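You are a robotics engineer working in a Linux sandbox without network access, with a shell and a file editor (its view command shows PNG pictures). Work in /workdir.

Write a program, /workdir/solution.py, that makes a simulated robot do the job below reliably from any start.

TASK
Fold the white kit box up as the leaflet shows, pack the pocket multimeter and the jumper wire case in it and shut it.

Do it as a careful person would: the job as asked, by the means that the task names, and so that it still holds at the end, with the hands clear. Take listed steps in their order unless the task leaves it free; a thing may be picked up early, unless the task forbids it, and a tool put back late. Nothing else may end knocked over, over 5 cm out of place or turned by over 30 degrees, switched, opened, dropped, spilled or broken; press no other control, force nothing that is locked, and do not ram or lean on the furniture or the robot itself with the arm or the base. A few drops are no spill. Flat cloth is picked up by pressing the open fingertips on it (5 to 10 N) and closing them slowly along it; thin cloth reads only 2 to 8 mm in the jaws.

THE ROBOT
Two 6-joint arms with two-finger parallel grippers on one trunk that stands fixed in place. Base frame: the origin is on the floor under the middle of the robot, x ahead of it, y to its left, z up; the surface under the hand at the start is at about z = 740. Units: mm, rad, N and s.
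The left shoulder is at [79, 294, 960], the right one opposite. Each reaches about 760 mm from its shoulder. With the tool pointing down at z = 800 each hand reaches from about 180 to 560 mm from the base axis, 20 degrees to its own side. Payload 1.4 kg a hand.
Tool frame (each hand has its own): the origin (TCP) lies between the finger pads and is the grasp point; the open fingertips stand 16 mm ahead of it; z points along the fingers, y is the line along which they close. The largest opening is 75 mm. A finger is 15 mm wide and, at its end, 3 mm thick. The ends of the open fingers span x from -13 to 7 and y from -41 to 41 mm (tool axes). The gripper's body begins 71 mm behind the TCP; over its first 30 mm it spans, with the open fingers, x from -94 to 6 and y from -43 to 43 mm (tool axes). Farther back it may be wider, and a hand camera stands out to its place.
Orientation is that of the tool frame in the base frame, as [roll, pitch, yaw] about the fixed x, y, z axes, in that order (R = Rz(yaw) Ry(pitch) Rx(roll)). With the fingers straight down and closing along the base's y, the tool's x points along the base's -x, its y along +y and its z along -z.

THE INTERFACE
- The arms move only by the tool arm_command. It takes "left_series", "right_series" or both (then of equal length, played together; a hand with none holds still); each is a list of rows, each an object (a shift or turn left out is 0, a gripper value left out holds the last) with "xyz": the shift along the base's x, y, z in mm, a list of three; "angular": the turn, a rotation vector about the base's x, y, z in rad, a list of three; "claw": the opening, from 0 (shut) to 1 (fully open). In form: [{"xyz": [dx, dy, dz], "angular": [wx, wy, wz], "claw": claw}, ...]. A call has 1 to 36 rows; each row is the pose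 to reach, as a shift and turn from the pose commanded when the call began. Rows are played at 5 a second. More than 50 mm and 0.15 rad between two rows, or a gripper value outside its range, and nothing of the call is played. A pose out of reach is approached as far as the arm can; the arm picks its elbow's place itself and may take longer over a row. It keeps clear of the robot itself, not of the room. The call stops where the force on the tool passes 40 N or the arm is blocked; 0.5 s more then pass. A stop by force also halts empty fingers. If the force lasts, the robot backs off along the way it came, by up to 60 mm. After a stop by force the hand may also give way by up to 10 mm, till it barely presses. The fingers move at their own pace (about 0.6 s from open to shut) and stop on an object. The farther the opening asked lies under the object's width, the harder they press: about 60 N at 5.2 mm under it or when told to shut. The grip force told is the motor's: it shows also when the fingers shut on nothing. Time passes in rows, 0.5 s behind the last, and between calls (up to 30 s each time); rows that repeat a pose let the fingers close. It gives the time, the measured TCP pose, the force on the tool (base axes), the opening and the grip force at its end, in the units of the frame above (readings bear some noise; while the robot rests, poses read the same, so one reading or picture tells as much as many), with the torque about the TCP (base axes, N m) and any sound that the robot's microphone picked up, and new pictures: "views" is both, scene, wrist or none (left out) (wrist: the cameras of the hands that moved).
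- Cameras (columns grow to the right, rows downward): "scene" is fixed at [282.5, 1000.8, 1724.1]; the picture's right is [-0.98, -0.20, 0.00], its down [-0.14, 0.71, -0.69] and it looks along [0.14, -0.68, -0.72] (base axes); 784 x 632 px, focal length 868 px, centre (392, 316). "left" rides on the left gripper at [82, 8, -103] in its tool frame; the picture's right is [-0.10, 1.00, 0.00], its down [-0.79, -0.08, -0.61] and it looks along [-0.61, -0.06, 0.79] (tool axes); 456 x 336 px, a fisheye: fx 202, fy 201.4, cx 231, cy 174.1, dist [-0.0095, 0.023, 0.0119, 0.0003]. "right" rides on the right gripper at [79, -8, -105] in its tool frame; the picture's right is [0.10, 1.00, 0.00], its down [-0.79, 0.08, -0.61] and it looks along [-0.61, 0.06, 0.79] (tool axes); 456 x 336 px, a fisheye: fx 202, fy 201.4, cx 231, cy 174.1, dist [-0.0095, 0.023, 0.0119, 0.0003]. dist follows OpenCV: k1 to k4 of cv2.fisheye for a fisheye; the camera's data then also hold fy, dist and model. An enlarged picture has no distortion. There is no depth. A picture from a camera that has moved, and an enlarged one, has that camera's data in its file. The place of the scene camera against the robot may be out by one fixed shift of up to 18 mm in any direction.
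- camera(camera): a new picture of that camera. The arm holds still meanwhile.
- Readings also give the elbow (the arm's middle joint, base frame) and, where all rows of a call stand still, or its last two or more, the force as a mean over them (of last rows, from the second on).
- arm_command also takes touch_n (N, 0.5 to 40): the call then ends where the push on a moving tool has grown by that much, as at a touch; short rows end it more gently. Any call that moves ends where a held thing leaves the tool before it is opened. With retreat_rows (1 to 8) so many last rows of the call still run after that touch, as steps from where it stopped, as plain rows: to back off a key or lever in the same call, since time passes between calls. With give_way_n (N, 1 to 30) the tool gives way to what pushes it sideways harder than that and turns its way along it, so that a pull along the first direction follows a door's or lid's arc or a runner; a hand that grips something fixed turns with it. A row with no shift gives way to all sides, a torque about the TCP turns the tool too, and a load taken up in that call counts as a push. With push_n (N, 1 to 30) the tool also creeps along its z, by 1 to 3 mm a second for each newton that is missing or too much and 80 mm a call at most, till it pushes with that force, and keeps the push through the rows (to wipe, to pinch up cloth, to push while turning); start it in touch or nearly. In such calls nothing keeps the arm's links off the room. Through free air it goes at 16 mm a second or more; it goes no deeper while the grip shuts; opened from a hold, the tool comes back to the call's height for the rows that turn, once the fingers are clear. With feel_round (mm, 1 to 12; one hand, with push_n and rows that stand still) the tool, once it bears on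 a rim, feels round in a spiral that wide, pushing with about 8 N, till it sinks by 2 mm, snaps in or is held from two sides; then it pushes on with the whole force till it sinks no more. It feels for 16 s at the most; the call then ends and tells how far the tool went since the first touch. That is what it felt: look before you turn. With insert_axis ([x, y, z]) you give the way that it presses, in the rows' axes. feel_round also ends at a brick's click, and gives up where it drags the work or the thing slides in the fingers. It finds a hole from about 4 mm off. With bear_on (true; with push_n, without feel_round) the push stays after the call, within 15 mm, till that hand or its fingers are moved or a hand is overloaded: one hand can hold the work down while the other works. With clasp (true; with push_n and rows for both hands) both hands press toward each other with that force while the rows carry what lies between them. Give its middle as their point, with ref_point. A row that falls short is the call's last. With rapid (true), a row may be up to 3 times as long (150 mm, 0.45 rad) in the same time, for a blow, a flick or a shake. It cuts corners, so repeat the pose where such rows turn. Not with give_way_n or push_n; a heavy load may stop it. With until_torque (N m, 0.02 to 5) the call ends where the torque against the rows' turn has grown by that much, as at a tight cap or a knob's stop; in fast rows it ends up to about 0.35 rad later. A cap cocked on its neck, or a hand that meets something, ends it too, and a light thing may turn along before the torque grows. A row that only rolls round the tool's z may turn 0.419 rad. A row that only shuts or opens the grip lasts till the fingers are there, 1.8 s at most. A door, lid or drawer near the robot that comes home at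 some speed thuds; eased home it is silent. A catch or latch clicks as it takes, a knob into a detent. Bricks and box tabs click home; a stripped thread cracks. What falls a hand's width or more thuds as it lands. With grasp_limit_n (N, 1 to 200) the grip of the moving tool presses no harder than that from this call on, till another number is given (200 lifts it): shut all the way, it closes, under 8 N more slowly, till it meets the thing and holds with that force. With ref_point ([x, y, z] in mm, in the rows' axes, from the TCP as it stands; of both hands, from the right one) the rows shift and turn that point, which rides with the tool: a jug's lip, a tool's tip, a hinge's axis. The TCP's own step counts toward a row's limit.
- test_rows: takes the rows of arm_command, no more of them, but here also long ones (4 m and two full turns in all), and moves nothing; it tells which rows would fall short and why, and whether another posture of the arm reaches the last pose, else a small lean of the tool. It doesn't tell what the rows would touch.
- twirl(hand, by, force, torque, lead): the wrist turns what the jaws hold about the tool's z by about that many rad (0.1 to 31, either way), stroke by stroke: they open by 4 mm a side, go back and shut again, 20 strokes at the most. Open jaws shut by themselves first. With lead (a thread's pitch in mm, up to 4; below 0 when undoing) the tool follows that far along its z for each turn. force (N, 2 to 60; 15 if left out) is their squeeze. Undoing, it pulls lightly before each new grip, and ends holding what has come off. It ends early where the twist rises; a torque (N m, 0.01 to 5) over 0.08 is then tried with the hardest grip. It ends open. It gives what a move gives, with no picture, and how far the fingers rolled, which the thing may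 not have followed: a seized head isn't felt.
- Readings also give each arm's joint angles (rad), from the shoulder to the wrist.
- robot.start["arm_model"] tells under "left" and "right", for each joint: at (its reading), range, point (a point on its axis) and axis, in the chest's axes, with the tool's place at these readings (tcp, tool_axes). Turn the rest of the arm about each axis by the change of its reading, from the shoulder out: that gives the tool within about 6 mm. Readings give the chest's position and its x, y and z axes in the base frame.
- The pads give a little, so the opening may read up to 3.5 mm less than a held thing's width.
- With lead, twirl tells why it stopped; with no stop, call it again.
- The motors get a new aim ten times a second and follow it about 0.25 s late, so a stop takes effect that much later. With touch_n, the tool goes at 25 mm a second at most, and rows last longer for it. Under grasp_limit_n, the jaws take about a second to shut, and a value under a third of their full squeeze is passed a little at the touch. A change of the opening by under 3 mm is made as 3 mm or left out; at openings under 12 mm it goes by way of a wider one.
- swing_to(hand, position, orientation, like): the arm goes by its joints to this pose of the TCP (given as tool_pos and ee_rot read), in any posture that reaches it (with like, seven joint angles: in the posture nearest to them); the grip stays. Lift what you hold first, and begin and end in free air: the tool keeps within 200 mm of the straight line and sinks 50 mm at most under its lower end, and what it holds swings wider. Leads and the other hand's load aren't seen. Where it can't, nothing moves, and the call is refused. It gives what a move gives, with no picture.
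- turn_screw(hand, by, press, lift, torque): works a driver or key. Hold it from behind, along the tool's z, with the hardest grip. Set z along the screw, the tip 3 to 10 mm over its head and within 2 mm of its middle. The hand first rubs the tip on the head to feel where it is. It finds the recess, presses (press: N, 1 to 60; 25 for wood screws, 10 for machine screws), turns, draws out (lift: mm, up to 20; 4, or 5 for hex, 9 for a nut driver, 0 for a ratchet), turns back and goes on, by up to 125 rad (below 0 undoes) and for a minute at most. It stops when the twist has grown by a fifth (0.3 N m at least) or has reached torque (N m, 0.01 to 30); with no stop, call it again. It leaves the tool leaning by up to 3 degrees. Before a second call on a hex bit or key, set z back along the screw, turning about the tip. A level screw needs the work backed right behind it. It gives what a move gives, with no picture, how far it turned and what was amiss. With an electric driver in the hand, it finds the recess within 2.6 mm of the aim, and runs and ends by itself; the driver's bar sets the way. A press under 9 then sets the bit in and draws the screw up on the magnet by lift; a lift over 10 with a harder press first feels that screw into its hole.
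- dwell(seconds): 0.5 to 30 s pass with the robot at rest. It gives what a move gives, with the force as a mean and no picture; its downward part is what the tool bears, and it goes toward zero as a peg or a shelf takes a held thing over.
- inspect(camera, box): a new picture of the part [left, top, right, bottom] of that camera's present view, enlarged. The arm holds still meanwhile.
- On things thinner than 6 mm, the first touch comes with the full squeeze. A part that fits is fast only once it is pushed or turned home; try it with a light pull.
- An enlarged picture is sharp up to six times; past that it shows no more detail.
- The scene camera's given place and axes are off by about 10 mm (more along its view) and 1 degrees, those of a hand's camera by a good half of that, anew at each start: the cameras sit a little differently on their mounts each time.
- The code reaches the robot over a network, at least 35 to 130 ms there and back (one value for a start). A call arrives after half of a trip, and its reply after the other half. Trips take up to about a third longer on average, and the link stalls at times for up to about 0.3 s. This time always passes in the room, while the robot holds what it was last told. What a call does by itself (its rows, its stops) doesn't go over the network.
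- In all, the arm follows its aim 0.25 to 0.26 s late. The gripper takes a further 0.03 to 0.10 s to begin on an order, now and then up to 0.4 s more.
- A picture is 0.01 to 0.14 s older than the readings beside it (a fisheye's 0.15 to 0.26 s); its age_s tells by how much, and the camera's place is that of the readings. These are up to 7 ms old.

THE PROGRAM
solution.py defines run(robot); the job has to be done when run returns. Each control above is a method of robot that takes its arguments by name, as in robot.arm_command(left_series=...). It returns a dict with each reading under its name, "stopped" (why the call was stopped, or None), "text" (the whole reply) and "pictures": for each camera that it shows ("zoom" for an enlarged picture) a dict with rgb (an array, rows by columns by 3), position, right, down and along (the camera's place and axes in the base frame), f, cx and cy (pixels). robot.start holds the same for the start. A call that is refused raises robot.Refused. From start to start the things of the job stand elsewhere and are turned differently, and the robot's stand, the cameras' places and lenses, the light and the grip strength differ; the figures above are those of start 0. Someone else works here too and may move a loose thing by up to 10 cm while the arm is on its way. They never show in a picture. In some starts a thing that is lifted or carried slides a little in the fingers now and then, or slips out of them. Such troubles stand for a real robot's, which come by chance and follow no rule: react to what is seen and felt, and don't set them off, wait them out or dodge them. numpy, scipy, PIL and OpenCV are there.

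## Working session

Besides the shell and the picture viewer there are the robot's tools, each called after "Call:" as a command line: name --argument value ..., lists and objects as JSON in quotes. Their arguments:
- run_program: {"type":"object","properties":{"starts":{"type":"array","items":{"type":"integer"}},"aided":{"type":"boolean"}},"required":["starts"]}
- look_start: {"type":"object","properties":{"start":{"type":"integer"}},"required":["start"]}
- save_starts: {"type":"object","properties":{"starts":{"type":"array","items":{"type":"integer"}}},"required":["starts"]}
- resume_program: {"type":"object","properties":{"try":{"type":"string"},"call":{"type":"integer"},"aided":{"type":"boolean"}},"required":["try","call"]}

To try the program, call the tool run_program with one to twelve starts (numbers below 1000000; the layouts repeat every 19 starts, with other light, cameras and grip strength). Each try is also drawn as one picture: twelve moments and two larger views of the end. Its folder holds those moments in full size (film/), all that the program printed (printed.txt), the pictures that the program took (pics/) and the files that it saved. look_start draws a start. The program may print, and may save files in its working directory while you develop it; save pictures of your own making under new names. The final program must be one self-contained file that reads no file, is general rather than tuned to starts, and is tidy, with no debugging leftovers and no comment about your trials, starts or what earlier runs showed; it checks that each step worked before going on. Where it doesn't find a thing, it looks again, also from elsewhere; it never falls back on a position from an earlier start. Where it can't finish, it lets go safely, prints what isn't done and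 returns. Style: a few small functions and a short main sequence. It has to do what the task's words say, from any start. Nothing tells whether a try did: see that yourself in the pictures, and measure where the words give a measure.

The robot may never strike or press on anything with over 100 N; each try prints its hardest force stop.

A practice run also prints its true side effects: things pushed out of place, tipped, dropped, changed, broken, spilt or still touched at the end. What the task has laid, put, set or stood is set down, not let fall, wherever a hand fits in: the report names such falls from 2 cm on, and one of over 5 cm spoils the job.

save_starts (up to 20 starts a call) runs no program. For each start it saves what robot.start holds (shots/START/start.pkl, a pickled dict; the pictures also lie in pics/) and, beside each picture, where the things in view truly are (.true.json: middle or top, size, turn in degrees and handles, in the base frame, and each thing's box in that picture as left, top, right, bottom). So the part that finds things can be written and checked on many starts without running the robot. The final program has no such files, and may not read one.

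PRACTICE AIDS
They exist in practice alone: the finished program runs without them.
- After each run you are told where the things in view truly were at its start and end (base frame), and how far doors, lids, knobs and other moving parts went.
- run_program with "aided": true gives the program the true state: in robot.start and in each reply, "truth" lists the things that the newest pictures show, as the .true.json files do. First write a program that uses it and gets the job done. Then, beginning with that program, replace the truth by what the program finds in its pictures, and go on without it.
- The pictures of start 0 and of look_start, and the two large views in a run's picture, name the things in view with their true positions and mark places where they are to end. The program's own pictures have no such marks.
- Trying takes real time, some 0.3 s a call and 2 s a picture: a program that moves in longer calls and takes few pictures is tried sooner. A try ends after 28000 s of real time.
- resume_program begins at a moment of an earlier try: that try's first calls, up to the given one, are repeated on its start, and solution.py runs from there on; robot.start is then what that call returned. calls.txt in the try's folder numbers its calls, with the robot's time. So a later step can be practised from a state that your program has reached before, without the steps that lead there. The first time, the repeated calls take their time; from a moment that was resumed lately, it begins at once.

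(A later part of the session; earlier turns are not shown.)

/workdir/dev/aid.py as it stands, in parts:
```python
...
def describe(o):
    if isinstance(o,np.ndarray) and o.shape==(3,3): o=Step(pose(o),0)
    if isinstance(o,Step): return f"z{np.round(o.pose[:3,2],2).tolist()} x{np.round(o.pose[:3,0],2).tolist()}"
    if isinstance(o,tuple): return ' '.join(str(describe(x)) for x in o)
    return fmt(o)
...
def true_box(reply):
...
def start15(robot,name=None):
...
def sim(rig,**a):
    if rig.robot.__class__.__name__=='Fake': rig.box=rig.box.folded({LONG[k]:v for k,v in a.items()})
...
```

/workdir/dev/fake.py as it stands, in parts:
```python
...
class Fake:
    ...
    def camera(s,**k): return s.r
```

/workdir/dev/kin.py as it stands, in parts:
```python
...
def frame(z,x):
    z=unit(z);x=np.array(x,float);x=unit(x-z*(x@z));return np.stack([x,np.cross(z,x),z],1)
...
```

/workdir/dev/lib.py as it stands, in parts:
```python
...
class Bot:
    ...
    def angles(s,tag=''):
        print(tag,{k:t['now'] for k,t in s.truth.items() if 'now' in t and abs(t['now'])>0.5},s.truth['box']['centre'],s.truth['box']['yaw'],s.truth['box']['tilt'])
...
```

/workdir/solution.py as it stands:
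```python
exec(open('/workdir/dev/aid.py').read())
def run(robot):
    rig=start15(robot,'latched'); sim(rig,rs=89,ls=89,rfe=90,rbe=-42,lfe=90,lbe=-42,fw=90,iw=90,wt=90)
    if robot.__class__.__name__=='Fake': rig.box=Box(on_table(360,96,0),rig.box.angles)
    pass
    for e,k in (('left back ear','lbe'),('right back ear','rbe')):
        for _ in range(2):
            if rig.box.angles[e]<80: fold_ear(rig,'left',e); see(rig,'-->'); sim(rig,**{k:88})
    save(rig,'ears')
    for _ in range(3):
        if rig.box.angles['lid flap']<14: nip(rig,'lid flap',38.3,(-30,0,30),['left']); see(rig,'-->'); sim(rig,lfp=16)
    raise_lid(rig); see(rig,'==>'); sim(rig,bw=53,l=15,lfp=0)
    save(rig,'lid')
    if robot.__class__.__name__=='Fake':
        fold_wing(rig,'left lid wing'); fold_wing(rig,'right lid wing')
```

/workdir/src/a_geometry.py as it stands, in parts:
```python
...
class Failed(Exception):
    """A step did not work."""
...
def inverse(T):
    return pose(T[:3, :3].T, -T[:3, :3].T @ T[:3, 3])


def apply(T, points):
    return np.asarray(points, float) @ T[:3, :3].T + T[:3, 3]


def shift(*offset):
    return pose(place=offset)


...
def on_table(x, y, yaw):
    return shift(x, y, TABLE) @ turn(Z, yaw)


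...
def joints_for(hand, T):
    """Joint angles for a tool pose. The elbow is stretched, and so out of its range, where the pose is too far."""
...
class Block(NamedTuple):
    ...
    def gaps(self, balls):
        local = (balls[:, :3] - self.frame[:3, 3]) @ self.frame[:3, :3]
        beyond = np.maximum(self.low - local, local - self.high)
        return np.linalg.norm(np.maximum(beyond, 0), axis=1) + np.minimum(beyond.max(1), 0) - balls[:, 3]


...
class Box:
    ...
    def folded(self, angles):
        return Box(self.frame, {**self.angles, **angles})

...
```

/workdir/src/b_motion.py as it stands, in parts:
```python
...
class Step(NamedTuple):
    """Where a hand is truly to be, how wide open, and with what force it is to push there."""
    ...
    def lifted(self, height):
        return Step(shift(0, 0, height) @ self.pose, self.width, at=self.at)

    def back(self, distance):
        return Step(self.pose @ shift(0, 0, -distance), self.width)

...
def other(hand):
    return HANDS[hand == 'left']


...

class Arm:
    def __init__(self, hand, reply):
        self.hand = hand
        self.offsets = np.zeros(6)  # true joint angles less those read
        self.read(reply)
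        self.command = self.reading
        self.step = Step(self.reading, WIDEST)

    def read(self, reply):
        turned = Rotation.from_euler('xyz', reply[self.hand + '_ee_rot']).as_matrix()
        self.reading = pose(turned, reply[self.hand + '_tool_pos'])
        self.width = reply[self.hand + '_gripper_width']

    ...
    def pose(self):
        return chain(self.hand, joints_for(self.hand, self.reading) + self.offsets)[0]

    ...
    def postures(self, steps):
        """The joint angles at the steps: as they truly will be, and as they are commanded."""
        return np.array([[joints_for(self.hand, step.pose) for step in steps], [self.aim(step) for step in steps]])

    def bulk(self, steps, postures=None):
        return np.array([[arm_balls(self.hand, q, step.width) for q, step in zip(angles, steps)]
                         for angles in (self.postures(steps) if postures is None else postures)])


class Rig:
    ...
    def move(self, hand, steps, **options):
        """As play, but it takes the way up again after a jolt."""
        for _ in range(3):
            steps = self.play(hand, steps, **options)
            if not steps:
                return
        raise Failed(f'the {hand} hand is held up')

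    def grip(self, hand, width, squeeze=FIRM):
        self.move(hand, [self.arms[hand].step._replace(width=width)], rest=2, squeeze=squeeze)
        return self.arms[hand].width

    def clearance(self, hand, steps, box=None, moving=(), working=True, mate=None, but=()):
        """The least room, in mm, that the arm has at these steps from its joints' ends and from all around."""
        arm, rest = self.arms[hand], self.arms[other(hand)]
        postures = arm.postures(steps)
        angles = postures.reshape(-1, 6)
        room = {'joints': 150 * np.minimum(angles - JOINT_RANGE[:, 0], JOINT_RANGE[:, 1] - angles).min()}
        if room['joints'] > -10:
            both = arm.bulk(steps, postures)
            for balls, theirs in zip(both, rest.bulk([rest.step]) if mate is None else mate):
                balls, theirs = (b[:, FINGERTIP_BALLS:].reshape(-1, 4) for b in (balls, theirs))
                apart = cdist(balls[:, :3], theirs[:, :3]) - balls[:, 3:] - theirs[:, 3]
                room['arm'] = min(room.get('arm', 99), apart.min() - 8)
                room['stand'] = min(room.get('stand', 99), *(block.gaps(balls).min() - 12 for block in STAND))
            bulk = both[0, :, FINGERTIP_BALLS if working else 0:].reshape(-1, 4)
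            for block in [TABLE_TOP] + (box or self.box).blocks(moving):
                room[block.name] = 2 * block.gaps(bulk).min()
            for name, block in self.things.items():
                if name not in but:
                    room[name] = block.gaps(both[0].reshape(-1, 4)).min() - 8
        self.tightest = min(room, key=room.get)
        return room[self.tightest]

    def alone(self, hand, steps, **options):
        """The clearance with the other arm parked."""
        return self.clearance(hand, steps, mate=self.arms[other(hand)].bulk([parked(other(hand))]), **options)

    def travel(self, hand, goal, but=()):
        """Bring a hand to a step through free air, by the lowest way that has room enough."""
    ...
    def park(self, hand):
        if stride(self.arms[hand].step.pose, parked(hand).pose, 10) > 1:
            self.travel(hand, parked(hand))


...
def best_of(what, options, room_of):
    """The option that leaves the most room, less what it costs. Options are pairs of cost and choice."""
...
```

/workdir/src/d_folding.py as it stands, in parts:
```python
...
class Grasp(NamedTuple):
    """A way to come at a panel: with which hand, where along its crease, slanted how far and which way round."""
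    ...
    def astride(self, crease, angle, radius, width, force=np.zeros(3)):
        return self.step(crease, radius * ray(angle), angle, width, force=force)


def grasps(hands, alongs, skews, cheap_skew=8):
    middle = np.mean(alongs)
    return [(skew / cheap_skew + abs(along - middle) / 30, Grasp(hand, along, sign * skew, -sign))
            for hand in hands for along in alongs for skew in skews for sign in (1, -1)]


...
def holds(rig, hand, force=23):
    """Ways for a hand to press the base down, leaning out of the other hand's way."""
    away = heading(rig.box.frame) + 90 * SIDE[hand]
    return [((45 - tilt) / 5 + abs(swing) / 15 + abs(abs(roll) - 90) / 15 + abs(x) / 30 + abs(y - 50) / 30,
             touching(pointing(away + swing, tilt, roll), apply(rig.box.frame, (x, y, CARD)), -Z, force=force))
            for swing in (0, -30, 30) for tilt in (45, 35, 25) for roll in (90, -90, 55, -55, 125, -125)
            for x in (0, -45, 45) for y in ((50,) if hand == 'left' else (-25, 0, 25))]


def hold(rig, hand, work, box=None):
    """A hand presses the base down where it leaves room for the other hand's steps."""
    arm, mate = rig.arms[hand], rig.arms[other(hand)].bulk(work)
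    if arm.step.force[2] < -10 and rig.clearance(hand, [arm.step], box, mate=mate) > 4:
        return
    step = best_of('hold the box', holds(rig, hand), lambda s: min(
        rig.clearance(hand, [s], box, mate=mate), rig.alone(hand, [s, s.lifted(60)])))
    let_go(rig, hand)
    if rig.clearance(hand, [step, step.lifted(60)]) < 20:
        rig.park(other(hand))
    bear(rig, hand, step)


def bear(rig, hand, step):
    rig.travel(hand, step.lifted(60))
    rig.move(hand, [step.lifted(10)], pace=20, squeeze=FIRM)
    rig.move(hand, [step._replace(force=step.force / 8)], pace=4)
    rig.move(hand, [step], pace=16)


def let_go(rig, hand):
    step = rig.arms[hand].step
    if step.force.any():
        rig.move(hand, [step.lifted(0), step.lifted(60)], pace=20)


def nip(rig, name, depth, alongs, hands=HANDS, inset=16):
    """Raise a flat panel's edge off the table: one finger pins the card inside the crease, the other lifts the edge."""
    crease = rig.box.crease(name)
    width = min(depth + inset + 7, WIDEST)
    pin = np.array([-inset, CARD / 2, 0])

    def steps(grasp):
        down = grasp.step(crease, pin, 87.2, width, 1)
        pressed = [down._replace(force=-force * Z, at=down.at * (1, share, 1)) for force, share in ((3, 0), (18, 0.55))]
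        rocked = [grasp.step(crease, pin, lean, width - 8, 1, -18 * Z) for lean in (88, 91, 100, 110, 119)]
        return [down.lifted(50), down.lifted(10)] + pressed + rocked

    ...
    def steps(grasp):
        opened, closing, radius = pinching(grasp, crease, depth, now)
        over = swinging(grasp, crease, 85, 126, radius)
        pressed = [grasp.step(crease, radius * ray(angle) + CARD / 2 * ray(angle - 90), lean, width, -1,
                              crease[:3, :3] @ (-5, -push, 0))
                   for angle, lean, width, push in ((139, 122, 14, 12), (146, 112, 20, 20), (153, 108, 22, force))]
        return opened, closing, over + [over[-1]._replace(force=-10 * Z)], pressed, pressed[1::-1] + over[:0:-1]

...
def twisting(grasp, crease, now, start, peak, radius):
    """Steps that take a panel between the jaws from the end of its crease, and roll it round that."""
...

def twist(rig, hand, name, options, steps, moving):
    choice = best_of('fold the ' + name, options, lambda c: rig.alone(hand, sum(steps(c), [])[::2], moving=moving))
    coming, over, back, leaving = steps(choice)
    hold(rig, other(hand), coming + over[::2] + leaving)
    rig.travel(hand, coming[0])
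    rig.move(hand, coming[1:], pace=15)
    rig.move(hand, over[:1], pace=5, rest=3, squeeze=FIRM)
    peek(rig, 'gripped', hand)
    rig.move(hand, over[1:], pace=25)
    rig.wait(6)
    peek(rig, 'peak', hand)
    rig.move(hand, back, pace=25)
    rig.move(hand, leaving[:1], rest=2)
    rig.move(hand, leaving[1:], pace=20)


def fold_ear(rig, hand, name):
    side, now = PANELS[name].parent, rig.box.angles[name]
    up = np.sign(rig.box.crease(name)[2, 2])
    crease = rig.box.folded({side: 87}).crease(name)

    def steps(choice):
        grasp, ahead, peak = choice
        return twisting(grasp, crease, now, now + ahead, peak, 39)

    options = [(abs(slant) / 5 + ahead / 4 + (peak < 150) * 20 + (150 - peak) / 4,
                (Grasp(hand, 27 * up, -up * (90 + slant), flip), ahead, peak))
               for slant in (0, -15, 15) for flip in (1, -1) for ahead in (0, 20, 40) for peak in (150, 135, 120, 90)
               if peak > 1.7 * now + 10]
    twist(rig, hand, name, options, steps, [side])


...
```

```bash
cd /workdir && python - <<'E'
s=open('src/d_folding.py').read()
old=s[s.index("def hold(rig, hand, work, box=None):"):s.index("def bear(rig, hand, step):")]
new='''def clamps(rig, hand, force=6):
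    """Ways for a hand to take the finished front wall between its jaws."""
    crease = rig.box.crease('front wall') @ shift(-3.3, 0, 0)
    return [(cost, grasp.astride(crease, 90, 20, 0, -force * Z))
            for cost, grasp in grasps([hand], (-40, 0, 40), (0, 15, 25, 35), 10)]


def hold(rig, hand, work, box=None):
    """A hand keeps the box in place where it leaves room for the other hand's steps."""
    arm, mate = rig.arms[hand], rig.arms[other(hand)].bulk(work)
    walled = rig.box.angles['inner wall'] > 80
    moving = ['front wall'] * walled
    if arm.step.force.any() and rig.clearance(hand, [arm.step], box, moving, mate=mate) > 4:
        return
    step = best_of('hold the box', (clamps if walled else holds)(rig, hand), lambda s: min(
        rig.clearance(hand, [s], box, moving, mate=mate), rig.alone(hand, [s, s.lifted(60)], moving=moving)))
    let_go(rig, hand)
    if rig.clearance(hand, [step, step.lifted(60)], moving=moving) < 20:
        rig.park(other(hand))
    (clamp if walled else bear)(rig, hand, step)


def clamp(rig, hand, step):
    opened = Step(step.pose, 44)
    rig.travel(hand, opened.back(50))
    rig.move(hand, [opened], pace=15)
    if not 6 < rig.grip(hand, 0) < 13:
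        raise Failed('the front wall is not in the jaws')
    rig.move(hand, [step])


'''
s=s.replace(old,new)
old=s[s.index("def let_go(rig, hand):"):s.index("def nip(")]
new='''def let_go(rig, hand):
    step = rig.arms[hand].step
    if step.force.any() and rig.arms[hand].width > 5 > step.width:
        rig.move(hand, [step.lifted(0)])
        rig.grip(hand, 36)
        rig.move(hand, [rig.arms[hand].step.back(50)], pace=20)
    elif step.force.any():
        rig.move(hand, [step.lifted(0), step.lifted(60)], pace=20)


'''
s=s.replace(old,new)
open('src/d_folding.py','w').write(s)
E
cat dev/fake.py; cat fk.py; python fk.py
```

```text
# offline stand-in for the robot: follows commands exactly
exec(open('/workdir/dev/aid.py').read())
class Fake:
    def __init__(s,n=15):
        s.start=pickle.load(open(f'/workdir/shots/{n}/start.pkl','rb')); s.r=dict(s.start); s.n=n; s.rows=0; s.calls=0
        s.r['truth']=json.load(open(f'/workdir/shots/{n}/pics/000_scene.true.json'))['things']
    def arm_command(s,**k):
        s.calls+=1
        for h in HANDS:
            if h+'_series' in k:
                r=k[h+'_series'][-1]; s.rows+=len(k[h+'_series'])
                s.r[h+'_tool_pos']=np.array(s.r[h+'_tool_pos'])+r['xyz']
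                s.r[h+'_ee_rot']=(Rotation.from_rotvec(r['angular'])*Rotation.from_euler('xyz',s.r[h+'_ee_rot'])).as_euler('xyz')
                s.r[h+'_gripper_width']=max(2,r['claw']*75)
        return s.r
    def dwell(s,**k): return s.r
    def camera(s,**k): return s.r
exec(open('/workdir/dev/fake.py').read())
import time
src=open('/workdir/solution.py').read().split('\n',1)[1]; exec(src)
def save(*a): pass
_see=see
def peek(*a,**k): pass
def see(rig,tag=''):
    if rig.box is None: rig.box=true_box(rig.robot.camera())
robot=Fake(); t=time.time(); run(robot); print(robot.calls,robot.rows,time.time()-t)
plan fold the left back ear left -27.0 75.0 -1 40 150 26.0 stand
plan hold the box z[0.0, 0.0, -1.0] x[1.0, 0.0, 0.0] -18.0 jointsTraceback (most recent call last):
  File "/workdir/fk.py", line 9, in <module>
    robot=Fake(); t=time.time(); run(robot); print(robot.calls,robot.rows,time.time()-t)
                                 ~~~^^^^^^^
  File "<string>", line 7, in run
  File "/workdir/src/d_folding.py", line 228, in fold_ear
    twist(rig, hand, name, options, steps, [side])
    ~~~~~^^^^^^^^^^^^^^^^^^^^^^^^^^^^^^^^^^^^^^^^^
  File "/workdir/src/d_folding.py", line 202, in twist
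    hold(rig, other(hand), coming + over[::2] + leaving)
    ~~~~^^^^^^^^^^^^^^^^^^^^^^^^^^^^^^^^^^^^^^^^^^^^^^^^
  File "/workdir/src/d_folding.py", line 67, in hold
    step = best_of('hold the box', (clamps if walled else holds)(rig, hand), lambda s: min(
        rig.clearance(hand, [s], box, moving, mate=mate), rig.alone(hand, [s, s.lifted(60)], moving=moving)))
  File "/workdir/src/b_motion.py", line 213, in best_of
    raise Failed(f'no room to {what}')
Failed: no room to hold the box
```

```bash
cd /workdir && sed -i "s/    moving = \['front wall'\] \* walled/    moving = ['front wall', 'left front ear', 'right front ear'] * walled/" src/d_folding.py && python fk.py
```

```text
plan fold the left back ear left -27.0 75.0 -1 40 150 26.0 stand
plan hold the box z[0.0, 0.0, -1.0] x[1.0, 0.0, 0.0] -18.0 jointsTraceback (most recent call last):
  File "/workdir/fk.py", line 9, in <module>
    robot=Fake(); t=time.time(); run(robot); print(robot.calls,robot.rows,time.time()-t)
                                 ~~~^^^^^^^
  File "<string>", line 7, in run
  File "/workdir/src/d_folding.py", line 228, in fold_ear
    twist(rig, hand, name, options, steps, [side])
    ~~~~~^^^^^^^^^^^^^^^^^^^^^^^^^^^^^^^^^^^^^^^^^
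  File "/workdir/src/d_folding.py", line 202, in twist
    hold(rig, other(hand), coming + over[::2] + leaving)
    ~~~~^^^^^^^^^^^^^^^^^^^^^^^^^^^^^^^^^^^^^^^^^^^^^^^^
  File "/workdir/src/d_folding.py", line 67, in hold
    step = best_of('hold the box', (clamps if walled else holds)(rig, hand), lambda s: min(
        rig.clearance(hand, [s], box, moving, mate=mate), rig.alone(hand, [s, s.lifted(60)], moving=moving)))
  File "/workdir/src/b_motion.py", line 213, in best_of
    raise Failed(f'no room to {what}')
Failed: no room to hold the box
```

```bash
cd /workdir && cat > dev/t.py <<'E'
exec(open('/workdir/dev/fake.py').read())
def peek(*a,**k): pass
def see(rig,tag=''):
    if rig.box is None: rig.box=true_box(rig.robot.camera())
rig=start15(Fake(),'latched'); sim(rig,rs=89,ls=89,rfe=90,rbe=-42,lfe=90,lbe=-42,fw=90,iw=90,wt=90); rig.box=Box(on_table(360,96,0),rig.box.angles)
mv=['front wall', 'left front ear', 'right front ear']
for c,s in clamps(rig,'right'):
    print(round(c,1),describe(s),s.pose[:3,3].round(),round(rig.alone('right',[s,s.lifted(60)],moving=mv),1),rig.tightest,joints_for('right',s.pose).round(2).tolist())
E
python dev/t.py
```

```text
1.3 z[0.0, 0.0, -1.0] x[1.0, 0.0, 0.0] [402.  18. 778.] -40.9 joints [0.82, 0.83, 1.49, 0.83, 1.57, -2.32]
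1.3 z[0.0, 0.0, -1.0] x[-1.0, 0.0, 0.0] [398.  18. 778.] 41.8 joints [0.69, 1.09, 0.98, 1.07, 1.57, 0.69]
2.8 z[-0.26, 0.0, -0.97] x[0.97, 0.0, -0.26] [399.  18. 778.] -53.4 joints [0.75, 0.99, 1.15, 1.19, 1.39, -2.41]
2.8 z[0.26, 0.0, -0.97] x[-0.97, 0.0, -0.26] [401.  18. 778.] 66.7 right side [0.75, 0.88, 1.37, 0.7, 1.75, 0.73]
3.8 z[-0.42, 0.0, -0.91] x[0.91, 0.0, -0.42] [402.  18. 778.] -64.9 joints [0.71, 1.19, 0.78, 1.51, 1.29, -2.48]
3.8 z[0.42, 0.0, -0.91] x[-0.91, 0.0, -0.42] [398.  18. 778.] 60.1 left side [0.8, 0.77, 1.59, 0.47, 1.88, 0.75]
4.8 z[-0.57, 0.0, -0.82] x[0.82, 0.0, -0.57] [405.  18. 777.] -77.9 joints [0.67, 1.49, 0.24, 1.92, 1.21, -2.57]
4.8 z[0.57, 0.0, -0.82] x[-0.82, 0.0, -0.57] [395.  18. 777.] 12.9 left side [0.86, 0.7, 1.77, 0.24, 2.02, 0.76]
0.0 z[0.0, 0.0, -1.0] x[1.0, 0.0, 0.0] [362.  18. 778.] -30.1 joints [0.89, 0.74, 1.65, 0.75, 1.57, -2.25]
0.0 z[0.0, 0.0, -1.0] x[-1.0, 0.0, 0.0] [358.  18. 778.] 62.7 joints [0.75, 0.95, 1.25, 0.94, 1.57, 0.75]
1.5 z[-0.26, 0.0, -0.97] x[0.97, 0.0, -0.26] [359.  18. 778.] -44.1 joints [0.82, 0.87, 1.38, 1.07, 1.38, -2.34]
1.5 z[0.26, 0.0, -0.97] x[-0.97, 0.0, -0.26] [361.  18. 778.] 52.0 stand [0.81, 0.78, 1.55, 0.63, 1.76, 0.8]
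2.5 z[-0.42, 0.0, -0.91] x[0.91, 0.0, -0.42] [362.  18. 778.] -56.6 joints [0.76, 1.02, 1.12, 1.33, 1.27, -2.43]
2.5 z[0.42, 0.0, -0.91] x[-0.91, 0.0, -0.42] [358.  18. 778.] 31.9 stand [0.87, 0.69, 1.73, 0.42, 1.9, 0.82]
3.5 z[-0.57, 0.0, -0.82] x[0.82, 0.0, -0.57] [365.  18. 777.] -70.6 joints [0.72, 1.23, 0.75, 1.64, 1.18, -2.52]
3.5 z[0.57, 0.0, -0.82] x[-0.82, 0.0, -0.57] [355.  18. 777.] 16.2 stand [0.93, 0.64, 1.89, 0.22, 2.05, 0.83]
1.3 z[0.0, 0.0, -1.0] x[1.0, 0.0, 0.0] [322.  18. 778.] -18.0 joints [0.97, 0.66, 1.79, 0.69, 1.57, -2.17]
1.3 z[0.0, 0.0, -1.0] x[-1.0, 0.0, 0.0] [318.  18. 778.] 40.5 stand [0.81, 0.84, 1.46, 0.84, 1.57, 0.81]
2.8 z[-0.26, 0.0, -0.97] x[0.97, 0.0, -0.26] [319.  18. 778.] -33.4 joints [0.89, 0.77, 1.56, 0.97, 1.37, -2.27]
2.8 z[0.26, 0.0, -0.97] x[-0.97, 0.0, -0.26] [321.  18. 778.] 12.3 stand [0.88, 0.69, 1.71, 0.57, 1.77, 0.87]
3.8 z[-0.42, 0.0, -0.91] x[0.91, 0.0, -0.42] [322.  18. 778.] -47.0 joints [0.83, 0.89, 1.36, 1.2, 1.25, -2.36]
3.8 z[0.42, 0.0, -0.91] x[-0.91, 0.0, -0.42] [318.  18. 778.] -7.2 stand [0.95, 0.62, 1.86, 0.4, 1.92, 0.9]
4.8 z[-0.57, 0.0, -0.82] x[0.82, 0.0, -0.57] [325.  18. 777.] -62.2 joints [0.78, 1.05, 1.1, 1.45, 1.16, -2.46]
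4.8 z[0.57, 0.0, -0.82] x[-0.82, 0.0, -0.57] [315.  18. 777.] -22.3 stand [1.02, 0.58, 1.99, 0.22, 2.08, 0.92]
```

```bash
cd /workdir && cat >> dev/t.py <<'E'
print()
name='left back ear'
crease=rig.box.folded({'left side':87}).crease(name); up=np.sign(crease[2,2])
for slant in (0,-15,15):
  for flip in (1,-1):
    for ahead in (0,20,40):
      for peak in (150,):
        g=Grasp('left',27*up,-up*(90+slant),flip)
        a,b,c,d=twisting(g,crease,-42,-42+ahead,peak,39)
        r=rig.alone('left',(a+b+c+d)[::2],moving=['left side']); t=rig.tightest
        if r>-10:
            mate=rig.arms['left'].bulk(a+b[::2]+d)
            best=max((rig.clearance('right',[s],None,mv,mate=mate),rig.tightest,describe(s),s.pose[:3,3].round().tolist()) for _,s in clamps(rig,'right'))
            print(slant,flip,ahead,peak,round(r),t,best)
            both=rig.arms['right'].bulk([clamps(rig,'right')[1][1]])[0,0]
            D=cdist(both[:,:3],mate[0].reshape(-1,4)[:,:3])-both[:,3:]-mate[0].reshape(-1,4)[:,3]
            i,j=np.unravel_index(D.argmin(),D.shape); print(D.min(),i,both[i],j%len(both),j//len(both),mate[0].reshape(-1,4)[j],len(both),GRIPPER_BALLS)
E
python dev/t.py | tail -n +26
```

```text
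0 -1 40 150 6 joints (np.float64(-4.984710429561929), 'arm', 'z[0.0, 0.0, -1.0] x[-1.0, 0.0, 0.0]', [358.0, 18.0, 778.0])
11.203844225952238 62 [306.5  17.7 892.5  25. ] 46 10 [288.7  51.1 866.   10. ] 79 66
-15 -1 20 150 -9 stand (np.float64(-18.00674125305426), 'joints', 'z[0.0, 0.0, -1.0] x[1.0, 0.0, 0.0]', [322.0, 18.0, 778.0])
-11.321937923551534 64 [373.5  17.7 892.5  10. ] 67 11 [363.9  20.7 922.5  33. ] 79 66
-15 -1 40 150 26 stand (np.float64(-18.00674125305426), 'joints', 'z[0.0, 0.0, -1.0] x[1.0, 0.0, 0.0]', [322.0, 18.0, 778.0])
-11.321937923551534 64 [373.5  17.7 892.5  10. ] 67 10 [363.9  20.7 922.5  33. ] 79 66
```

```bash
cd /workdir && python - <<'E'
s=open('src/d_folding.py').read()
old=s[s.index("def clamps(rig, hand, force=6):"):s.index("def bear(rig, hand, step):")]
new='''def clamps(rig, hand, force=6):
    """Ways for a hand to take one of the three finished walls between its jaws."""
    front = rig.box.crease('front wall') @ shift(-3.3, 0, 0)
    options = [(cost, grasp.astride(front, 90, 24, 0, -force * Z))
               for cost, grasp in grasps([hand], (-55, 0, 55), (0, 15), 10)]
    for side in ('left side', 'right side'):
        crease = rig.box.crease(side)
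        forward = -crease[:3, 2] @ rig.box.frame[:3, 1]
        options += [(2 + abs(skew - 30) / 10, Grasp(hand, 15 * forward, -skew * forward, flip).astride(
            crease, 90, 20, 0, -force * Z)) for skew in (15, 30, 40) for flip in (1, -1)]
    return options


def hold(rig, hand, work, box=None):
    """A hand keeps the box in place where it leaves room for the other hand's steps."""
    arm, mate = rig.arms[hand], rig.arms[other(hand)].bulk(work)
    walled = rig.box.angles['inner wall'] > 80
    moving = ['front wall', 'left side', 'right side'] * walled
    if arm.step.force.any() and rig.clearance(hand, [arm.step], box, moving, mate=mate) > 4:
        return
    step = best_of('hold the box', (clamps if walled else holds)(rig, hand), lambda s: min(
        rig.clearance(hand, [s], box, moving, mate=mate), rig.alone(hand, [s, s.lifted(60)], moving=moving)))
    let_go(rig, hand)
    if rig.clearance(hand, [step, step.lifted(60)], moving=moving) < 20:
        rig.park(other(hand))
    (clamp if walled else bear)(rig, hand, step)


def clamp(rig, hand, step):
    opened = Step(step.pose, 40)
    rig.travel(hand, opened.lifted(50))
    rig.move(hand, [opened], pace=15)
    if not 1 < rig.grip(hand, 0) < 13:
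        raise Failed('the wall is not in the jaws')
    rig.move(hand, [step])


'''
s=s.replace(old,new)
s=s.replace('''    if step.force.any() and rig.arms[hand].width > 5 > step.width:
        rig.move(hand, [step.lifted(0)])
        rig.grip(hand, 36)
        rig.move(hand, [rig.arms[hand].step.back(50)], pace=20)
    elif step.force.any():
        rig.move(hand, [step.lifted(0), step.lifted(60)], pace=20)
''','''    if step.force.any():
        rig.move(hand, [step.lifted(0)], pace=20)
        if rig.arms[hand].width > step.width + 1:
            rig.grip(hand, 36)
        rig.move(hand, [rig.arms[hand].step.lifted(60)], pace=20)
''')
open('src/d_folding.py','w').write(s)
E
python fk.py
```

```text
plan fold the left back ear left -27.0 75.0 -1 40 150 26.0 stand
plan hold the box z[0.0, 0.0, -1.0] x[1.0, 0.0, 0.0] -13.1 jointsTraceback (most recent call last):
  File "/workdir/fk.py", line 9, in <module>
    robot=Fake(); t=time.time(); run(robot); print(robot.calls,robot.rows,time.time()-t)
                                 ~~~^^^^^^^
  File "<string>", line 7, in run
  File "/workdir/src/d_folding.py", line 233, in fold_ear
    twist(rig, hand, name, options, steps, [side])
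    ~~~~~^^^^^^^^^^^^^^^^^^^^^^^^^^^^^^^^^^^^^^^^^
  File "/workdir/src/d_folding.py", line 207, in twist
    hold(rig, other(hand), coming + over[::2] + leaving)
    ~~~~^^^^^^^^^^^^^^^^^^^^^^^^^^^^^^^^^^^^^^^^^^^^^^^^
  File "/workdir/src/d_folding.py", line 73, in hold
    step = best_of('hold the box', (clamps if walled else holds)(rig, hand), lambda s: min(
        rig.clearance(hand, [s], box, moving, mate=mate), rig.alone(hand, [s, s.lifted(60)], moving=moving)))
  File "/workdir/src/b_motion.py", line 213, in best_of
    raise Failed(f'no room to {what}')
Failed: no room to hold the box
```

```bash
cd /workdir && cat > dev/t.py <<'E'
exec(open('/workdir/dev/fake.py').read())
def peek(*a,**k): pass
def see(rig,tag=''):
    if rig.box is None: rig.box=true_box(rig.robot.camera())
rig=start15(Fake(),'latched'); sim(rig,rs=89,ls=89,rfe=90,rbe=-42,lfe=90,lbe=-42,fw=90,iw=90,wt=90); rig.box=Box(on_table(360,96,0),rig.box.angles)
mv=['front wall', 'left side', 'right side']
name='left back ear'
crease=rig.box.folded({'left side':87}).crease(name); up=np.sign(crease[2,2])
g=Grasp('left',27*up,-up*(75),-1)
a,b,c,d=twisting(g,crease,-42,-2,150,39)
for s in a+b[::3]: print(describe(s),s.pose[:3,3].round())
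mate=rig.arms['left'].bulk(a+b[::2]+d)
for c,s in clamps(rig,'right'):
    print(round(c,1),describe(s),s.pose[:3,3].round(),round(rig.alone('right',[s,s.lifted(60)],moving=mv),1),rig.tightest,round(rig.clearance('right',[s],None,mv,mate=mate)),rig.tightest)
E
python dev/t.py
```

```text
z[0.06, -0.26, -0.96] x[0.02, -0.97, 0.26] [233. 215. 817.]
z[0.06, -0.26, -0.96] x[0.02, -0.97, 0.26] [235. 206. 783.]
z[0.06, -0.26, -0.96] x[0.02, -0.97, 0.26] [260. 216. 784.]
z[-0.06, -0.23, -0.97] x[-0.44, -0.86, 0.24] [280. 212. 785.]
z[-0.16, -0.15, -0.98] x[-0.8, -0.55, 0.22] [295. 198. 786.]
z[-0.21, -0.03, -0.98] x[-0.97, -0.11, 0.21] [303. 179. 786.]
z[-0.19, 0.1, -0.98] x[-0.91, 0.36, 0.21] [300. 159. 786.]
z[-0.11, 0.2, -0.97] x[-0.63, 0.75, 0.23] [288. 142. 786.]
1.8 z[0.0, 0.0, -1.0] x[1.0, 0.0, 0.0] [416.  18. 782.] -44.6 joints -45 joints
1.8 z[0.0, 0.0, -1.0] x[-1.0, 0.0, 0.0] [414.  18. 782.] 27.4 joints -25 arm
3.3 z[-0.26, 0.0, -0.97] x[0.97, 0.0, -0.26] [414.  18. 782.] -56.7 joints -57 joints
3.3 z[0.26, 0.0, -0.97] x[-0.97, 0.0, -0.26] [416.  18. 782.] 81.6 stand -34 arm
0.0 z[0.0, 0.0, -1.0] x[1.0, 0.0, 0.0] [362.  18. 782.] -30.1 joints -30 joints
0.0 z[0.0, 0.0, -1.0] x[-1.0, 0.0, 0.0] [358.  18. 782.] 60.8 joints -49 arm
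1.5 z[-0.26, 0.0, -0.97] x[0.97, 0.0, -0.26] [359.  18. 782.] -44.1 joints -44 joints
1.5 z[0.26, 0.0, -0.97] x[-0.97, 0.0, -0.26] [361.  18. 782.] 52.0 stand -64 arm
1.8 z[0.0, 0.0, -1.0] x[1.0, 0.0, 0.0] [306.  18. 782.] -13.1 joints -13 joints
1.8 z[0.0, 0.0, -1.0] x[-1.0, 0.0, 0.0] [304.  18. 782.] 25.5 stand -66 arm
3.3 z[-0.26, 0.0, -0.97] x[0.97, 0.0, -0.26] [304.  18. 782.] -29.0 joints -29 joints
3.3 z[0.26, 0.0, -0.97] x[-0.97, 0.0, -0.26] [306.  18. 782.] -2.5 stand -62 arm
3.5 z[0.0, 0.26, -0.97] x[-0.0, 0.97, 0.26] [263.  85. 779.] -85.3 joints -85 joints
3.5 z[0.0, 0.26, -0.97] x[0.0, -0.97, -0.26] [263.  82. 778.] 52.7 stand -31 arm
2.0 z[0.0, 0.5, -0.87] x[-0.0, 0.87, 0.5] [263.  80. 779.] -82.8 joints -83 joints
2.0 z[0.0, 0.5, -0.87] x[0.0, -0.87, -0.5] [263.  77. 778.] 49.3 stand -31 arm
3.0 z[0.0, 0.64, -0.77] x[-0.0, 0.77, 0.64] [263.  77. 779.] -85.0 joints -85 joints
3.0 z[0.0, 0.64, -0.77] x[0.0, -0.77, -0.64] [263.  75. 777.] 47.0 stand -30 arm
3.5 z[-0.0, 0.26, -0.97] x[-0.0, -0.97, -0.26] [457.  82. 778.] -31.5 joints -31 joints
3.5 z[-0.0, 0.26, -0.97] x[0.0, 0.97, 0.26] [457.  85. 779.] -36.3 joints -36 joints
2.0 z[-0.0, 0.5, -0.87] x[-0.0, -0.87, -0.5] [457.  77. 778.] 67.6 stand -24 arm
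2.0 z[-0.0, 0.5, -0.87] x[0.0, 0.87, 0.5] [457.  80. 779.] -33.7 joints -34 joints
3.0 z[-0.0, 0.64, -0.77] x[-0.0, -0.77, -0.64] [457.  75. 777.] 76.1 stand -18 arm
3.0 z[-0.0, 0.64, -0.77] x[0.0, 0.77, 0.64] [457.  77. 779.] -36.0 joints -36 joints
```

```bash
cd /workdir && python - <<'E'
s=open('src/d_folding.py').read()
old=s[s.index("def clamps(rig, hand, force=6):"):s.index("def let_go(rig, hand):")]
new='''def hold(rig, hand, work, box=None):
    """A hand presses the base down where it leaves room for the other hand's steps."""
    arm, mate = rig.arms[hand], rig.arms[other(hand)].bulk(work)
    if arm.step.force.any() and rig.clearance(hand, [arm.step], box, mate=mate) > 4:
        return
    step = best_of('hold the box', holds(rig, hand), lambda s: min(
        rig.clearance(hand, [s], box, mate=mate), rig.alone(hand, [s, s.lifted(60)])))
    let_go(rig, hand)
    if rig.clearance(hand, [step, step.lifted(60)]) < 20:
        rig.park(other(hand))
    rig.travel(hand, step.lifted(60))
    rig.move(hand, [step.lifted(10)], pace=20, squeeze=FIRM)
    rig.move(hand, [step._replace(force=step.force / 8)], pace=4)
    rig.move(hand, [step], pace=16)


'''
open('dev/old_clamp.py','w').write(old)
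s=s.replace(old,new)
s=s.replace("for y in ((50,) if hand == 'left' else (-25, 0, 25))]","for y in ((50,) if hand == 'left' else (-25, 0, 25, 50))]")
open('src/d_folding.py','w').write(s)
E
python fk.py
```

```text
plan fold the left back ear left -27.0 75.0 -1 40 150 26.0 stand
plan hold the box z[-0.35, 0.61, -0.71] x[-0.51, -0.76, -0.41] -1.9 inner wall
travel left 0.6 arm
plan fold the right back ear left 27.0 -90.0 -1 20 150 60.5 joints
plan hold the box z[0.35, 0.61, -0.71] x[0.51, -0.76, -0.41] 7.4 inner wall
plan raise the lid flap left 0 0 -1 56.8 lid
plan raise the lid left 0 0 -1 29.1 joints
plan hold the box z[-0.35, 0.61, -0.71] x[-0.87, -0.5, -0.0] 23.6 inner wall
plan fold the left lid wing left -40.0 -70.0 1 40 15 145 23.5 joints
plan fold the right lid wing left 40.0 90.0 -1 0 30 145 9.6 joints
plan hold the box z[0.0, 0.42, -0.91] x[-1.0, 0.0, -0.0] 15.0 wall top
76 714 7.645177125930786
```

```bash
cd /workdir && cat > dev/t.py <<'E'
exec(open('/workdir/dev/fake.py').read())
def peek(*a,**k): pass
def see(rig,tag=''):
    if rig.box is None: rig.box=true_box(rig.robot.camera())
rig=start15(Fake(),'latched'); sim(rig,rs=89,ls=89,rfe=90,rbe=-42,lfe=90,lbe=-42,fw=90,iw=90,wt=90)
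name='left back ear'
for x,y,yaw in ((360,96,0),(380,50,0),(350,0,10)):
  rig.box=Box(on_table(x,y,yaw),rig.box.angles)
  print(x,y,yaw)
  crease=rig.box.folded({'left side':87}).crease(name); up=np.sign(crease[2,2])
  H=[(c,s) for c,s in holds(rig,'right') if rig.alone('right',[s,s.lifted(60)])>4]
  for slant in (8,0,-8,-15):
   for peak in (150,140):
    g=Grasp('left',27*up,-up*(90+slant),-1)
    a,b,c,d=twisting(g,crease,-20,10,peak,39)
    r=rig.alone('left',(a+b+c+d)[::2],moving=['left side']); t=rig.tightest
    if r<-5: continue
    mate=rig.arms['left'].bulk(a+b[::3]+b[-1:]+d)
    best=max((round(rig.clearance('right',[s],mate=mate)),rig.tightest,describe(s),apply(inverse(rig.box.frame)@s.pose,TIP).round().tolist()) for _,s in H)
    print(slant,peak,round(r),t,best)
E
python dev/t.py
```

```text
360 96 0
8 150 6 stand (22, 'right side', 'z[0.0, 0.42, -0.91] x[-0.82, -0.52, -0.24]', [49.0, -19.0, 6.0])
8 140 6 stand (22, 'right side', 'z[0.0, 0.42, -0.91] x[-0.82, -0.52, -0.24]', [49.0, -19.0, 6.0])
0 150 22 stand (21, 'right side', 'z[-0.29, 0.5, -0.82] x[-0.47, -0.82, -0.33]', [46.0, -19.0, 7.0])
0 140 22 stand (21, 'right side', 'z[-0.29, 0.5, -0.82] x[-0.47, -0.82, -0.33]', [46.0, -19.0, 7.0])
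-8 150 42 stand (7, 'wall top', 'z[0.0, 0.57, -0.82] x[-0.82, -0.47, -0.33]', [49.0, -20.0, 7.0])
-8 140 42 stand (9, 'arm', 'z[-0.29, 0.5, -0.82] x[-0.47, -0.82, -0.33]', [46.0, -19.0, 7.0])
-15 150 53 stand (-13, 'arm', 'z[0.0, 0.57, -0.82] x[-0.82, -0.47, -0.33]', [49.0, -20.0, 7.0])
-15 140 53 stand (-6, 'arm', 'z[0.0, 0.57, -0.82] x[-0.82, -0.47, -0.33]', [49.0, -20.0, 7.0])
380 50 0
8 150 1 joints (25, 'arm', 'z[-0.21, 0.37, -0.91] x[-0.45, -0.86, -0.24]', [45.0, -18.0, 6.0])
8 140 1 joints (26, 'arm', 'z[-0.21, 0.37, -0.91] x[-0.45, -0.86, -0.24]', [45.0, -18.0, 6.0])
0 150 21 joints (21, 'right side', 'z[-0.29, 0.5, -0.82] x[-0.47, -0.82, -0.33]', [46.0, -19.0, 7.0])
0 140 21 joints (21, 'right side', 'z[-0.29, 0.5, -0.82] x[-0.47, -0.82, -0.33]', [46.0, -19.0, 7.0])
-8 150 41 joints (4, 'arm', 'z[0.0, 0.57, -0.82] x[-0.82, -0.47, -0.33]', [49.0, -20.0, 7.0])
-8 140 41 joints (7, 'wall top', 'z[0.0, 0.57, -0.82] x[-0.82, -0.47, -0.33]', [49.0, -20.0, 7.0])
-15 150 56 joints (-19, 'arm', 'z[0.29, 0.5, -0.82] x[-0.94, 0.0, -0.33]', [51.0, -22.0, 7.0])
-15 140 56 joints (-16, 'arm', 'z[0.0, 0.57, -0.82] x[-0.82, -0.47, -0.33]', [49.0, -20.0, 7.0])
350 0 10
```

```bash
cd /workdir && python - <<'E'
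s=open('src/b_motion.py').read()
old=s[s.index("            for balls, theirs in zip(both, rest.bulk"):s.index("            bulk = both[0, :, FINGERTIP_BALLS if working")]
new='''            room['arm'] = apart(both, rest.bulk([rest.step]) if mate is None else mate)
            room['stand'] = min(block.gaps(both[:, :, FINGERTIP_BALLS:].reshape(-1, 4)).min() - 12 for block in STAND)
'''
s=s.replace(old,new)
s=s.replace('''class Arm:
''','''def apart(bulk, other_bulk):
    """The room between two arms, the lesser of that in their true and in their commanded postures."""
    pairs = zip(*(b[:, :, FINGERTIP_BALLS:].reshape(2, -1, 4) for b in (bulk, other_bulk)))
    return min((cdist(a[:, :3], b[:, :3]) - a[:, 3:] - b[:, 3]).min() for a, b in pairs) - 8


class Arm:
''',1)
open('src/b_motion.py','w').write(s)
s=open('src/d_folding.py').read()
old=s[s.index("def twist(rig, hand, name"):s.index("    rig.travel(hand, coming[0])\n    rig.move(hand, coming[1:], pace=15)")]
new='''def twist(rig, hand, name, options, steps, moving):
    holder = other(hand)
    stands = [rig.arms[holder].bulk([step]) for _, step in holds(rig, holder) if rig.alone(holder, [step]) > 6]

    def room(choice):
        work = sum(steps(choice), [])[::2]
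        own, bulk = rig.alone(hand, work, moving=moving), rig.arms[hand].bulk(work)
        return own if own < -2 else min(own, max(apart(bulk, stand) for stand in stands))

    coming, over, back, leaving = steps(best_of('fold the ' + name, options, room))
    hold(rig, holder, coming + over[::2] + leaving)
'''
s=s.replace(old,new)
s=s.replace("for slant in (0, -15, 15) for flip in (1, -1) for ahead in (0, 20, 40) for peak in (150, 135, 120, 90)","for slant in (0, -8, -15, 8) for flip in (1, -1) for ahead in (0, 20, 40, 55) for peak in (150, 135, 120, 90)")
open('src/d_folding.py','w').write(s)
E
python fk.py
```

```text
plan fold the left back ear left -27.0 90.0 -1 55 150 22.4 stand
plan hold the box z[0.0, 0.57, -0.82] x[-0.82, -0.47, -0.33] 18.0 right side
travel left 0.6 arm
plan fold the right back ear left 27.0 -98.0 -1 0 150 15.9 joints
plan hold the box z[0.35, 0.61, -0.71] x[0.51, -0.76, -0.41] 15.2 stand
plan raise the lid flap left 0 0 -1 56.8 lid
plan raise the lid left 0 0 -1 29.1 joints
plan hold the box z[-0.35, 0.61, -0.71] x[-0.87, -0.5, -0.0] 23.6 inner wall
plan fold the left lid wing left -40.0 -70.0 1 40 15 145 23.5 joints
plan fold the right lid wing left 40.0 90.0 -1 0 30 145 9.6 joints
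plan hold the box z[0.0, 0.42, -0.91] x[-1.0, 0.0, -0.0] 15.0 wall top
76 717 12.405300617218018
```

Call:
resume_program --try "053_start15" --call 334 --aided true

```text
start 15: the program crashed; ended at 748 s after 27 calls; force stops 2, the hardest at 41 N; side effects: kit box is still touched; picture: runs/056_start15/film.png
truly, at the start (base frame, mm): white kit box middle [408.0, 105.0, 741.0], turned 5.0 degrees; pocket multimeter middle [339.0, -268.0, 751.0], turned -165.0 degrees; white kit box inside top [408.0, 107.0, 743.0], turned 5.0 degrees; jumper wire case middle [467.0, -211.0, 749.0], turned 131.0 degrees; white kit box inner wall middle [421.0, -53.0, 741.0], turned to 0.0 degrees (shut 90.0, open 0.0); white kit box wall top middle [419.0, -26.0, 741.0], turned to -0.0 degrees (shut 90.0, open 0.0); white kit box left front ear middle [297.0, -12.0, 741.0], turned to -0.0 degrees (shut 90.0, open 0.0); white kit box lid flap middle [383.0, 405.0, 741.0], turned to 0.0 degrees (shut 90.0, open 0.0); white kit box front wall middle [417.0, 0.0, 741.0], turned to -0.0 degrees (shut 90.0, open 0.0); white kit box left lid wing middle [281.0, 304.0, 741.0], turned to 0.0 degrees (shut 90.0, open 0.0); white kit box lid middle [391.0, 310.0, 741.0], turned to 0.0 degrees (shut 90.0, open 0.0); white kit box right front ear middle [537.0, 8.0, 741.0], turned to -0.0 degrees (shut 90.0, open 0.0); white kit box left back ear middle [280.0, 200.0, 741.0], turned to 0.0 degrees (shut 90.0, open 0.0); white kit box left side middle [288.0, 95.0, 741.0], turned to 0.0 degrees (shut 90.0, open 0.0); white kit box right lid wing middle [501.0, 322.0, 741.0], turned to 0.0 degrees (shut 90.0, open 0.0); white kit box back wall middle [399.0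, 210.0, 741.0], turned to -0.0 degrees (shut 90.0, open 0.0)
truly, at the end (base frame, mm): white kit box middle [359.0, 93.0, 741.0], turned 0.0 degrees; pocket multimeter middle [339.0, -268.0, 751.0], turned -165.0 degrees; white kit box inside top [359.0, 95.0, 743.0], turned 0.0 degrees; jumper wire case middle [467.0, -211.0, 749.0], turned 131.0 degrees; white kit box left back ear middle [289.0, 172.0, 766.0], turned to 87.6 degrees (shut 90.0, open 0.0); white kit box inner wall middle [360.0, 18.0, 767.0], turned to 100.5 degrees (shut 90.0, open 0.0); white kit box left side middle [262.0, 93.0, 765.0], turned to 88.6 degrees (shut 90.0, open 0.0); white kit box back wall middle [359.0, 198.0, 742.0], turned to 0.1 degrees (shut 90.0, open 0.0); white kit box front wall middle [360.0, 11.0, 765.0], turned to 89.5 degrees (shut 90.0, open 0.0); white kit box wall top middle [360.0, 15.0, 789.0], turned to 78.5 degrees (shut 90.0, open 0.0); white kit box right side middle [456.0, 93.0, 765.0], turned to 88.8 degrees (shut 90.0, open 0.0); white kit box right back ear middle [474.0, 191.0, 765.0], turned to -42.7 degrees (shut 90.0, open 0.0); white kit box lid middle [359.0, 298.0, 742.0], turned to -0.1 degrees (shut 90.0, open 0.0); white kit box left lid wing middle [249.0, 301.0, 742.0], turned to 0.2 degrees (shut 90.0, open 0.0); white kit box right lid wing middle [469.0, 302.0, 742.0], turned to 0.5 degrees (shut 90.0, open 0.0); white kit box lid flap middle [359.0, 394.0, 742.0], turned to 0.0 degrees (shut 90.0, open 0.0)
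truly, parts that move: white kit box inner wall turns from 90 (shut) to 0 (open) degrees: 0 at the start, 0 to 100.5 on the way, 100.5 at the end; white kit box wall top turns from 90 (shut) to 0 (open) degrees: -0 at the start, -0 to 78.6 on the way, 78.5 at the end; white kit box left front ear turns from 90 (shut) to 0 (open) degrees: -0 at the start, -0 to 89.9 on the way, 89.9 at the end; white kit box lid flap turns from 90 (shut) to 0 (open) degrees: 0 at the start, 0 to 0 on the way, 0 at the end; white kit box front wall turns from 90 (shut) to 0 (open) degrees: -0 at the start, -0 to 89.5 on the way, 89.5 at the end; white kit box left lid wing turns from 90 (shut) to 0 (open) degrees: 0 at the start, 0 to 0.2 on the way, 0.2 at the end; white kit box lid turns from 90 (shut) to 0 (open) degrees: 0 at the start, -0.1 to 0.1 on the way, -0.1 at the end; white kit box right front ear turns from 90 (shut) to 0 (open) degrees: -0 at the start, -0 to -0 on the way, -0 at the end
[671.0] start 361,93,-0.1 rs=89 ls=89 lfe=90 rbe=-43 lbe=-40 fw=90 wt=79 iw=100
plan fold the left back ear left -27.0 90.0 -1 55 150 23.2 stand
plan hold the box z[0.0, 0.57, -0.82] x[-0.82, -0.47, -0.33] 17.9 wall top
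travel left 0.6 arm
[698.2] gripped 359,93,0.1 rs=89 ls=88 lfe=90 rbe=-43 lbe=15 fw=90 wt=79 iw=100| l [-88.8 110.8 27.4][-86.7 110.2 27.5] e[ 0.2 0.6 -1.5][ 0.3 -0.3 0.3] w2.2 F[ 0 -4 0]
[714.5] peak 359,93,0.0 rs=89 ls=89 lfe=90 rbe=-43 lbe=150 fw=90 wt=78 iw=100| l [-81. 49.7 27.9][-82.8 48.7 27.9] e[-1.5 -0.8 -1.4][-0.9 0.9 0.3] w2.1 F[0 0 0]
[720.6] --> 359,93,0.0 rs=89 ls=88 lfe=90 rbe=-43 lbe=88 fw=90 wt=78 iw=100
plan fold the right back ear left 27.0 -98.0 -1 0 150 15.3 joints
plan hold the box z[0.35, 0.61, -0.71] x[0.51, -0.76, -0.41] 15.2 stand
TEXT stops so far: 1
STOP stopped in row 12 (right hand): the arm was blocked (hand on something outside); the commanded pose is now the measured one []
TEXT stops so far: 2, the hardest at 41 N
STOP stopped in row 14 (right hand): the force on the tool passed its limit at 41 N (the readings are from after the stop); the commanded pose is now the measured one []
TEXT stops so far: 3, the hardest at 41 N
STOP stopped in row 14 (right hand): the force on the tool passed its limit at 40 N (the readings are from after the stop); the commanded pose is now the measured one []
Traceback (most recent call last):
  File "solution.py", line 8, in run
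    if rig.box.angles[e]<80: fold_ear(rig,'left',e); see(rig,'-->'); sim(rig,**{k:88})
                             ~~~~~~~~^^^^^^^^^^^^^^
  File "/workdir/src/d_folding.py", line 212, in fold_ear
    twist(rig, hand, name, options, steps, [side])
    ~~~~~^^^^^^^^^^^^^^^^^^^^^^^^^^^^^^^^^^^^^^^^^
  File "/workdir/src/d_folding.py", line 186, in twist
    hold(rig, holder, coming + over[::2] + leaving)
    ~~~~^^^^^^^^^^^^^^^^^^^^^^^^^^^^^^^^^^^^^^^^^^^
  File "/workdir/src/d_folding.py", line 66, in hold
    rig.move(hand, [step], pace=16)
    ~~~~~~~~^^^^^^^^^^^^^^^^^^^^^^^
  File "/workdir/src/b_motion.py", line 138, in move
    raise Failed(f'the {hand} hand is held up')
<run_path>.Failed: the right hand is held up
```

```bash
cd /workdir && ls runs/056_start15/film runs/056_start15/pics && tail -8 runs/056_start15/calls.txt | cut -c1-300
```

```text
runs/056_start15/film:
00_670s.png
01_670s.png
02_671s.png
03_671s.png
04_698s.png
05_698s.png
06_715s.png
07_715s.png
08_721s.png
09_721s.png
10_748s.png
11_748s.png

runs/056_start15/pics:
388_scene.json
388_scene.png
397_scene.json
397_scene.png
401_scene.json
401_scene.png
405_scene.json
405_scene.png
354 727.5 s arm_command
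355 730.5 s arm_command
356 733.9 s arm_command
357 735.1 s arm_command
358 737.5 s arm_command
359 741.2 s arm_command
360 744.5 s arm_command
361 747.9 s arm_command
```

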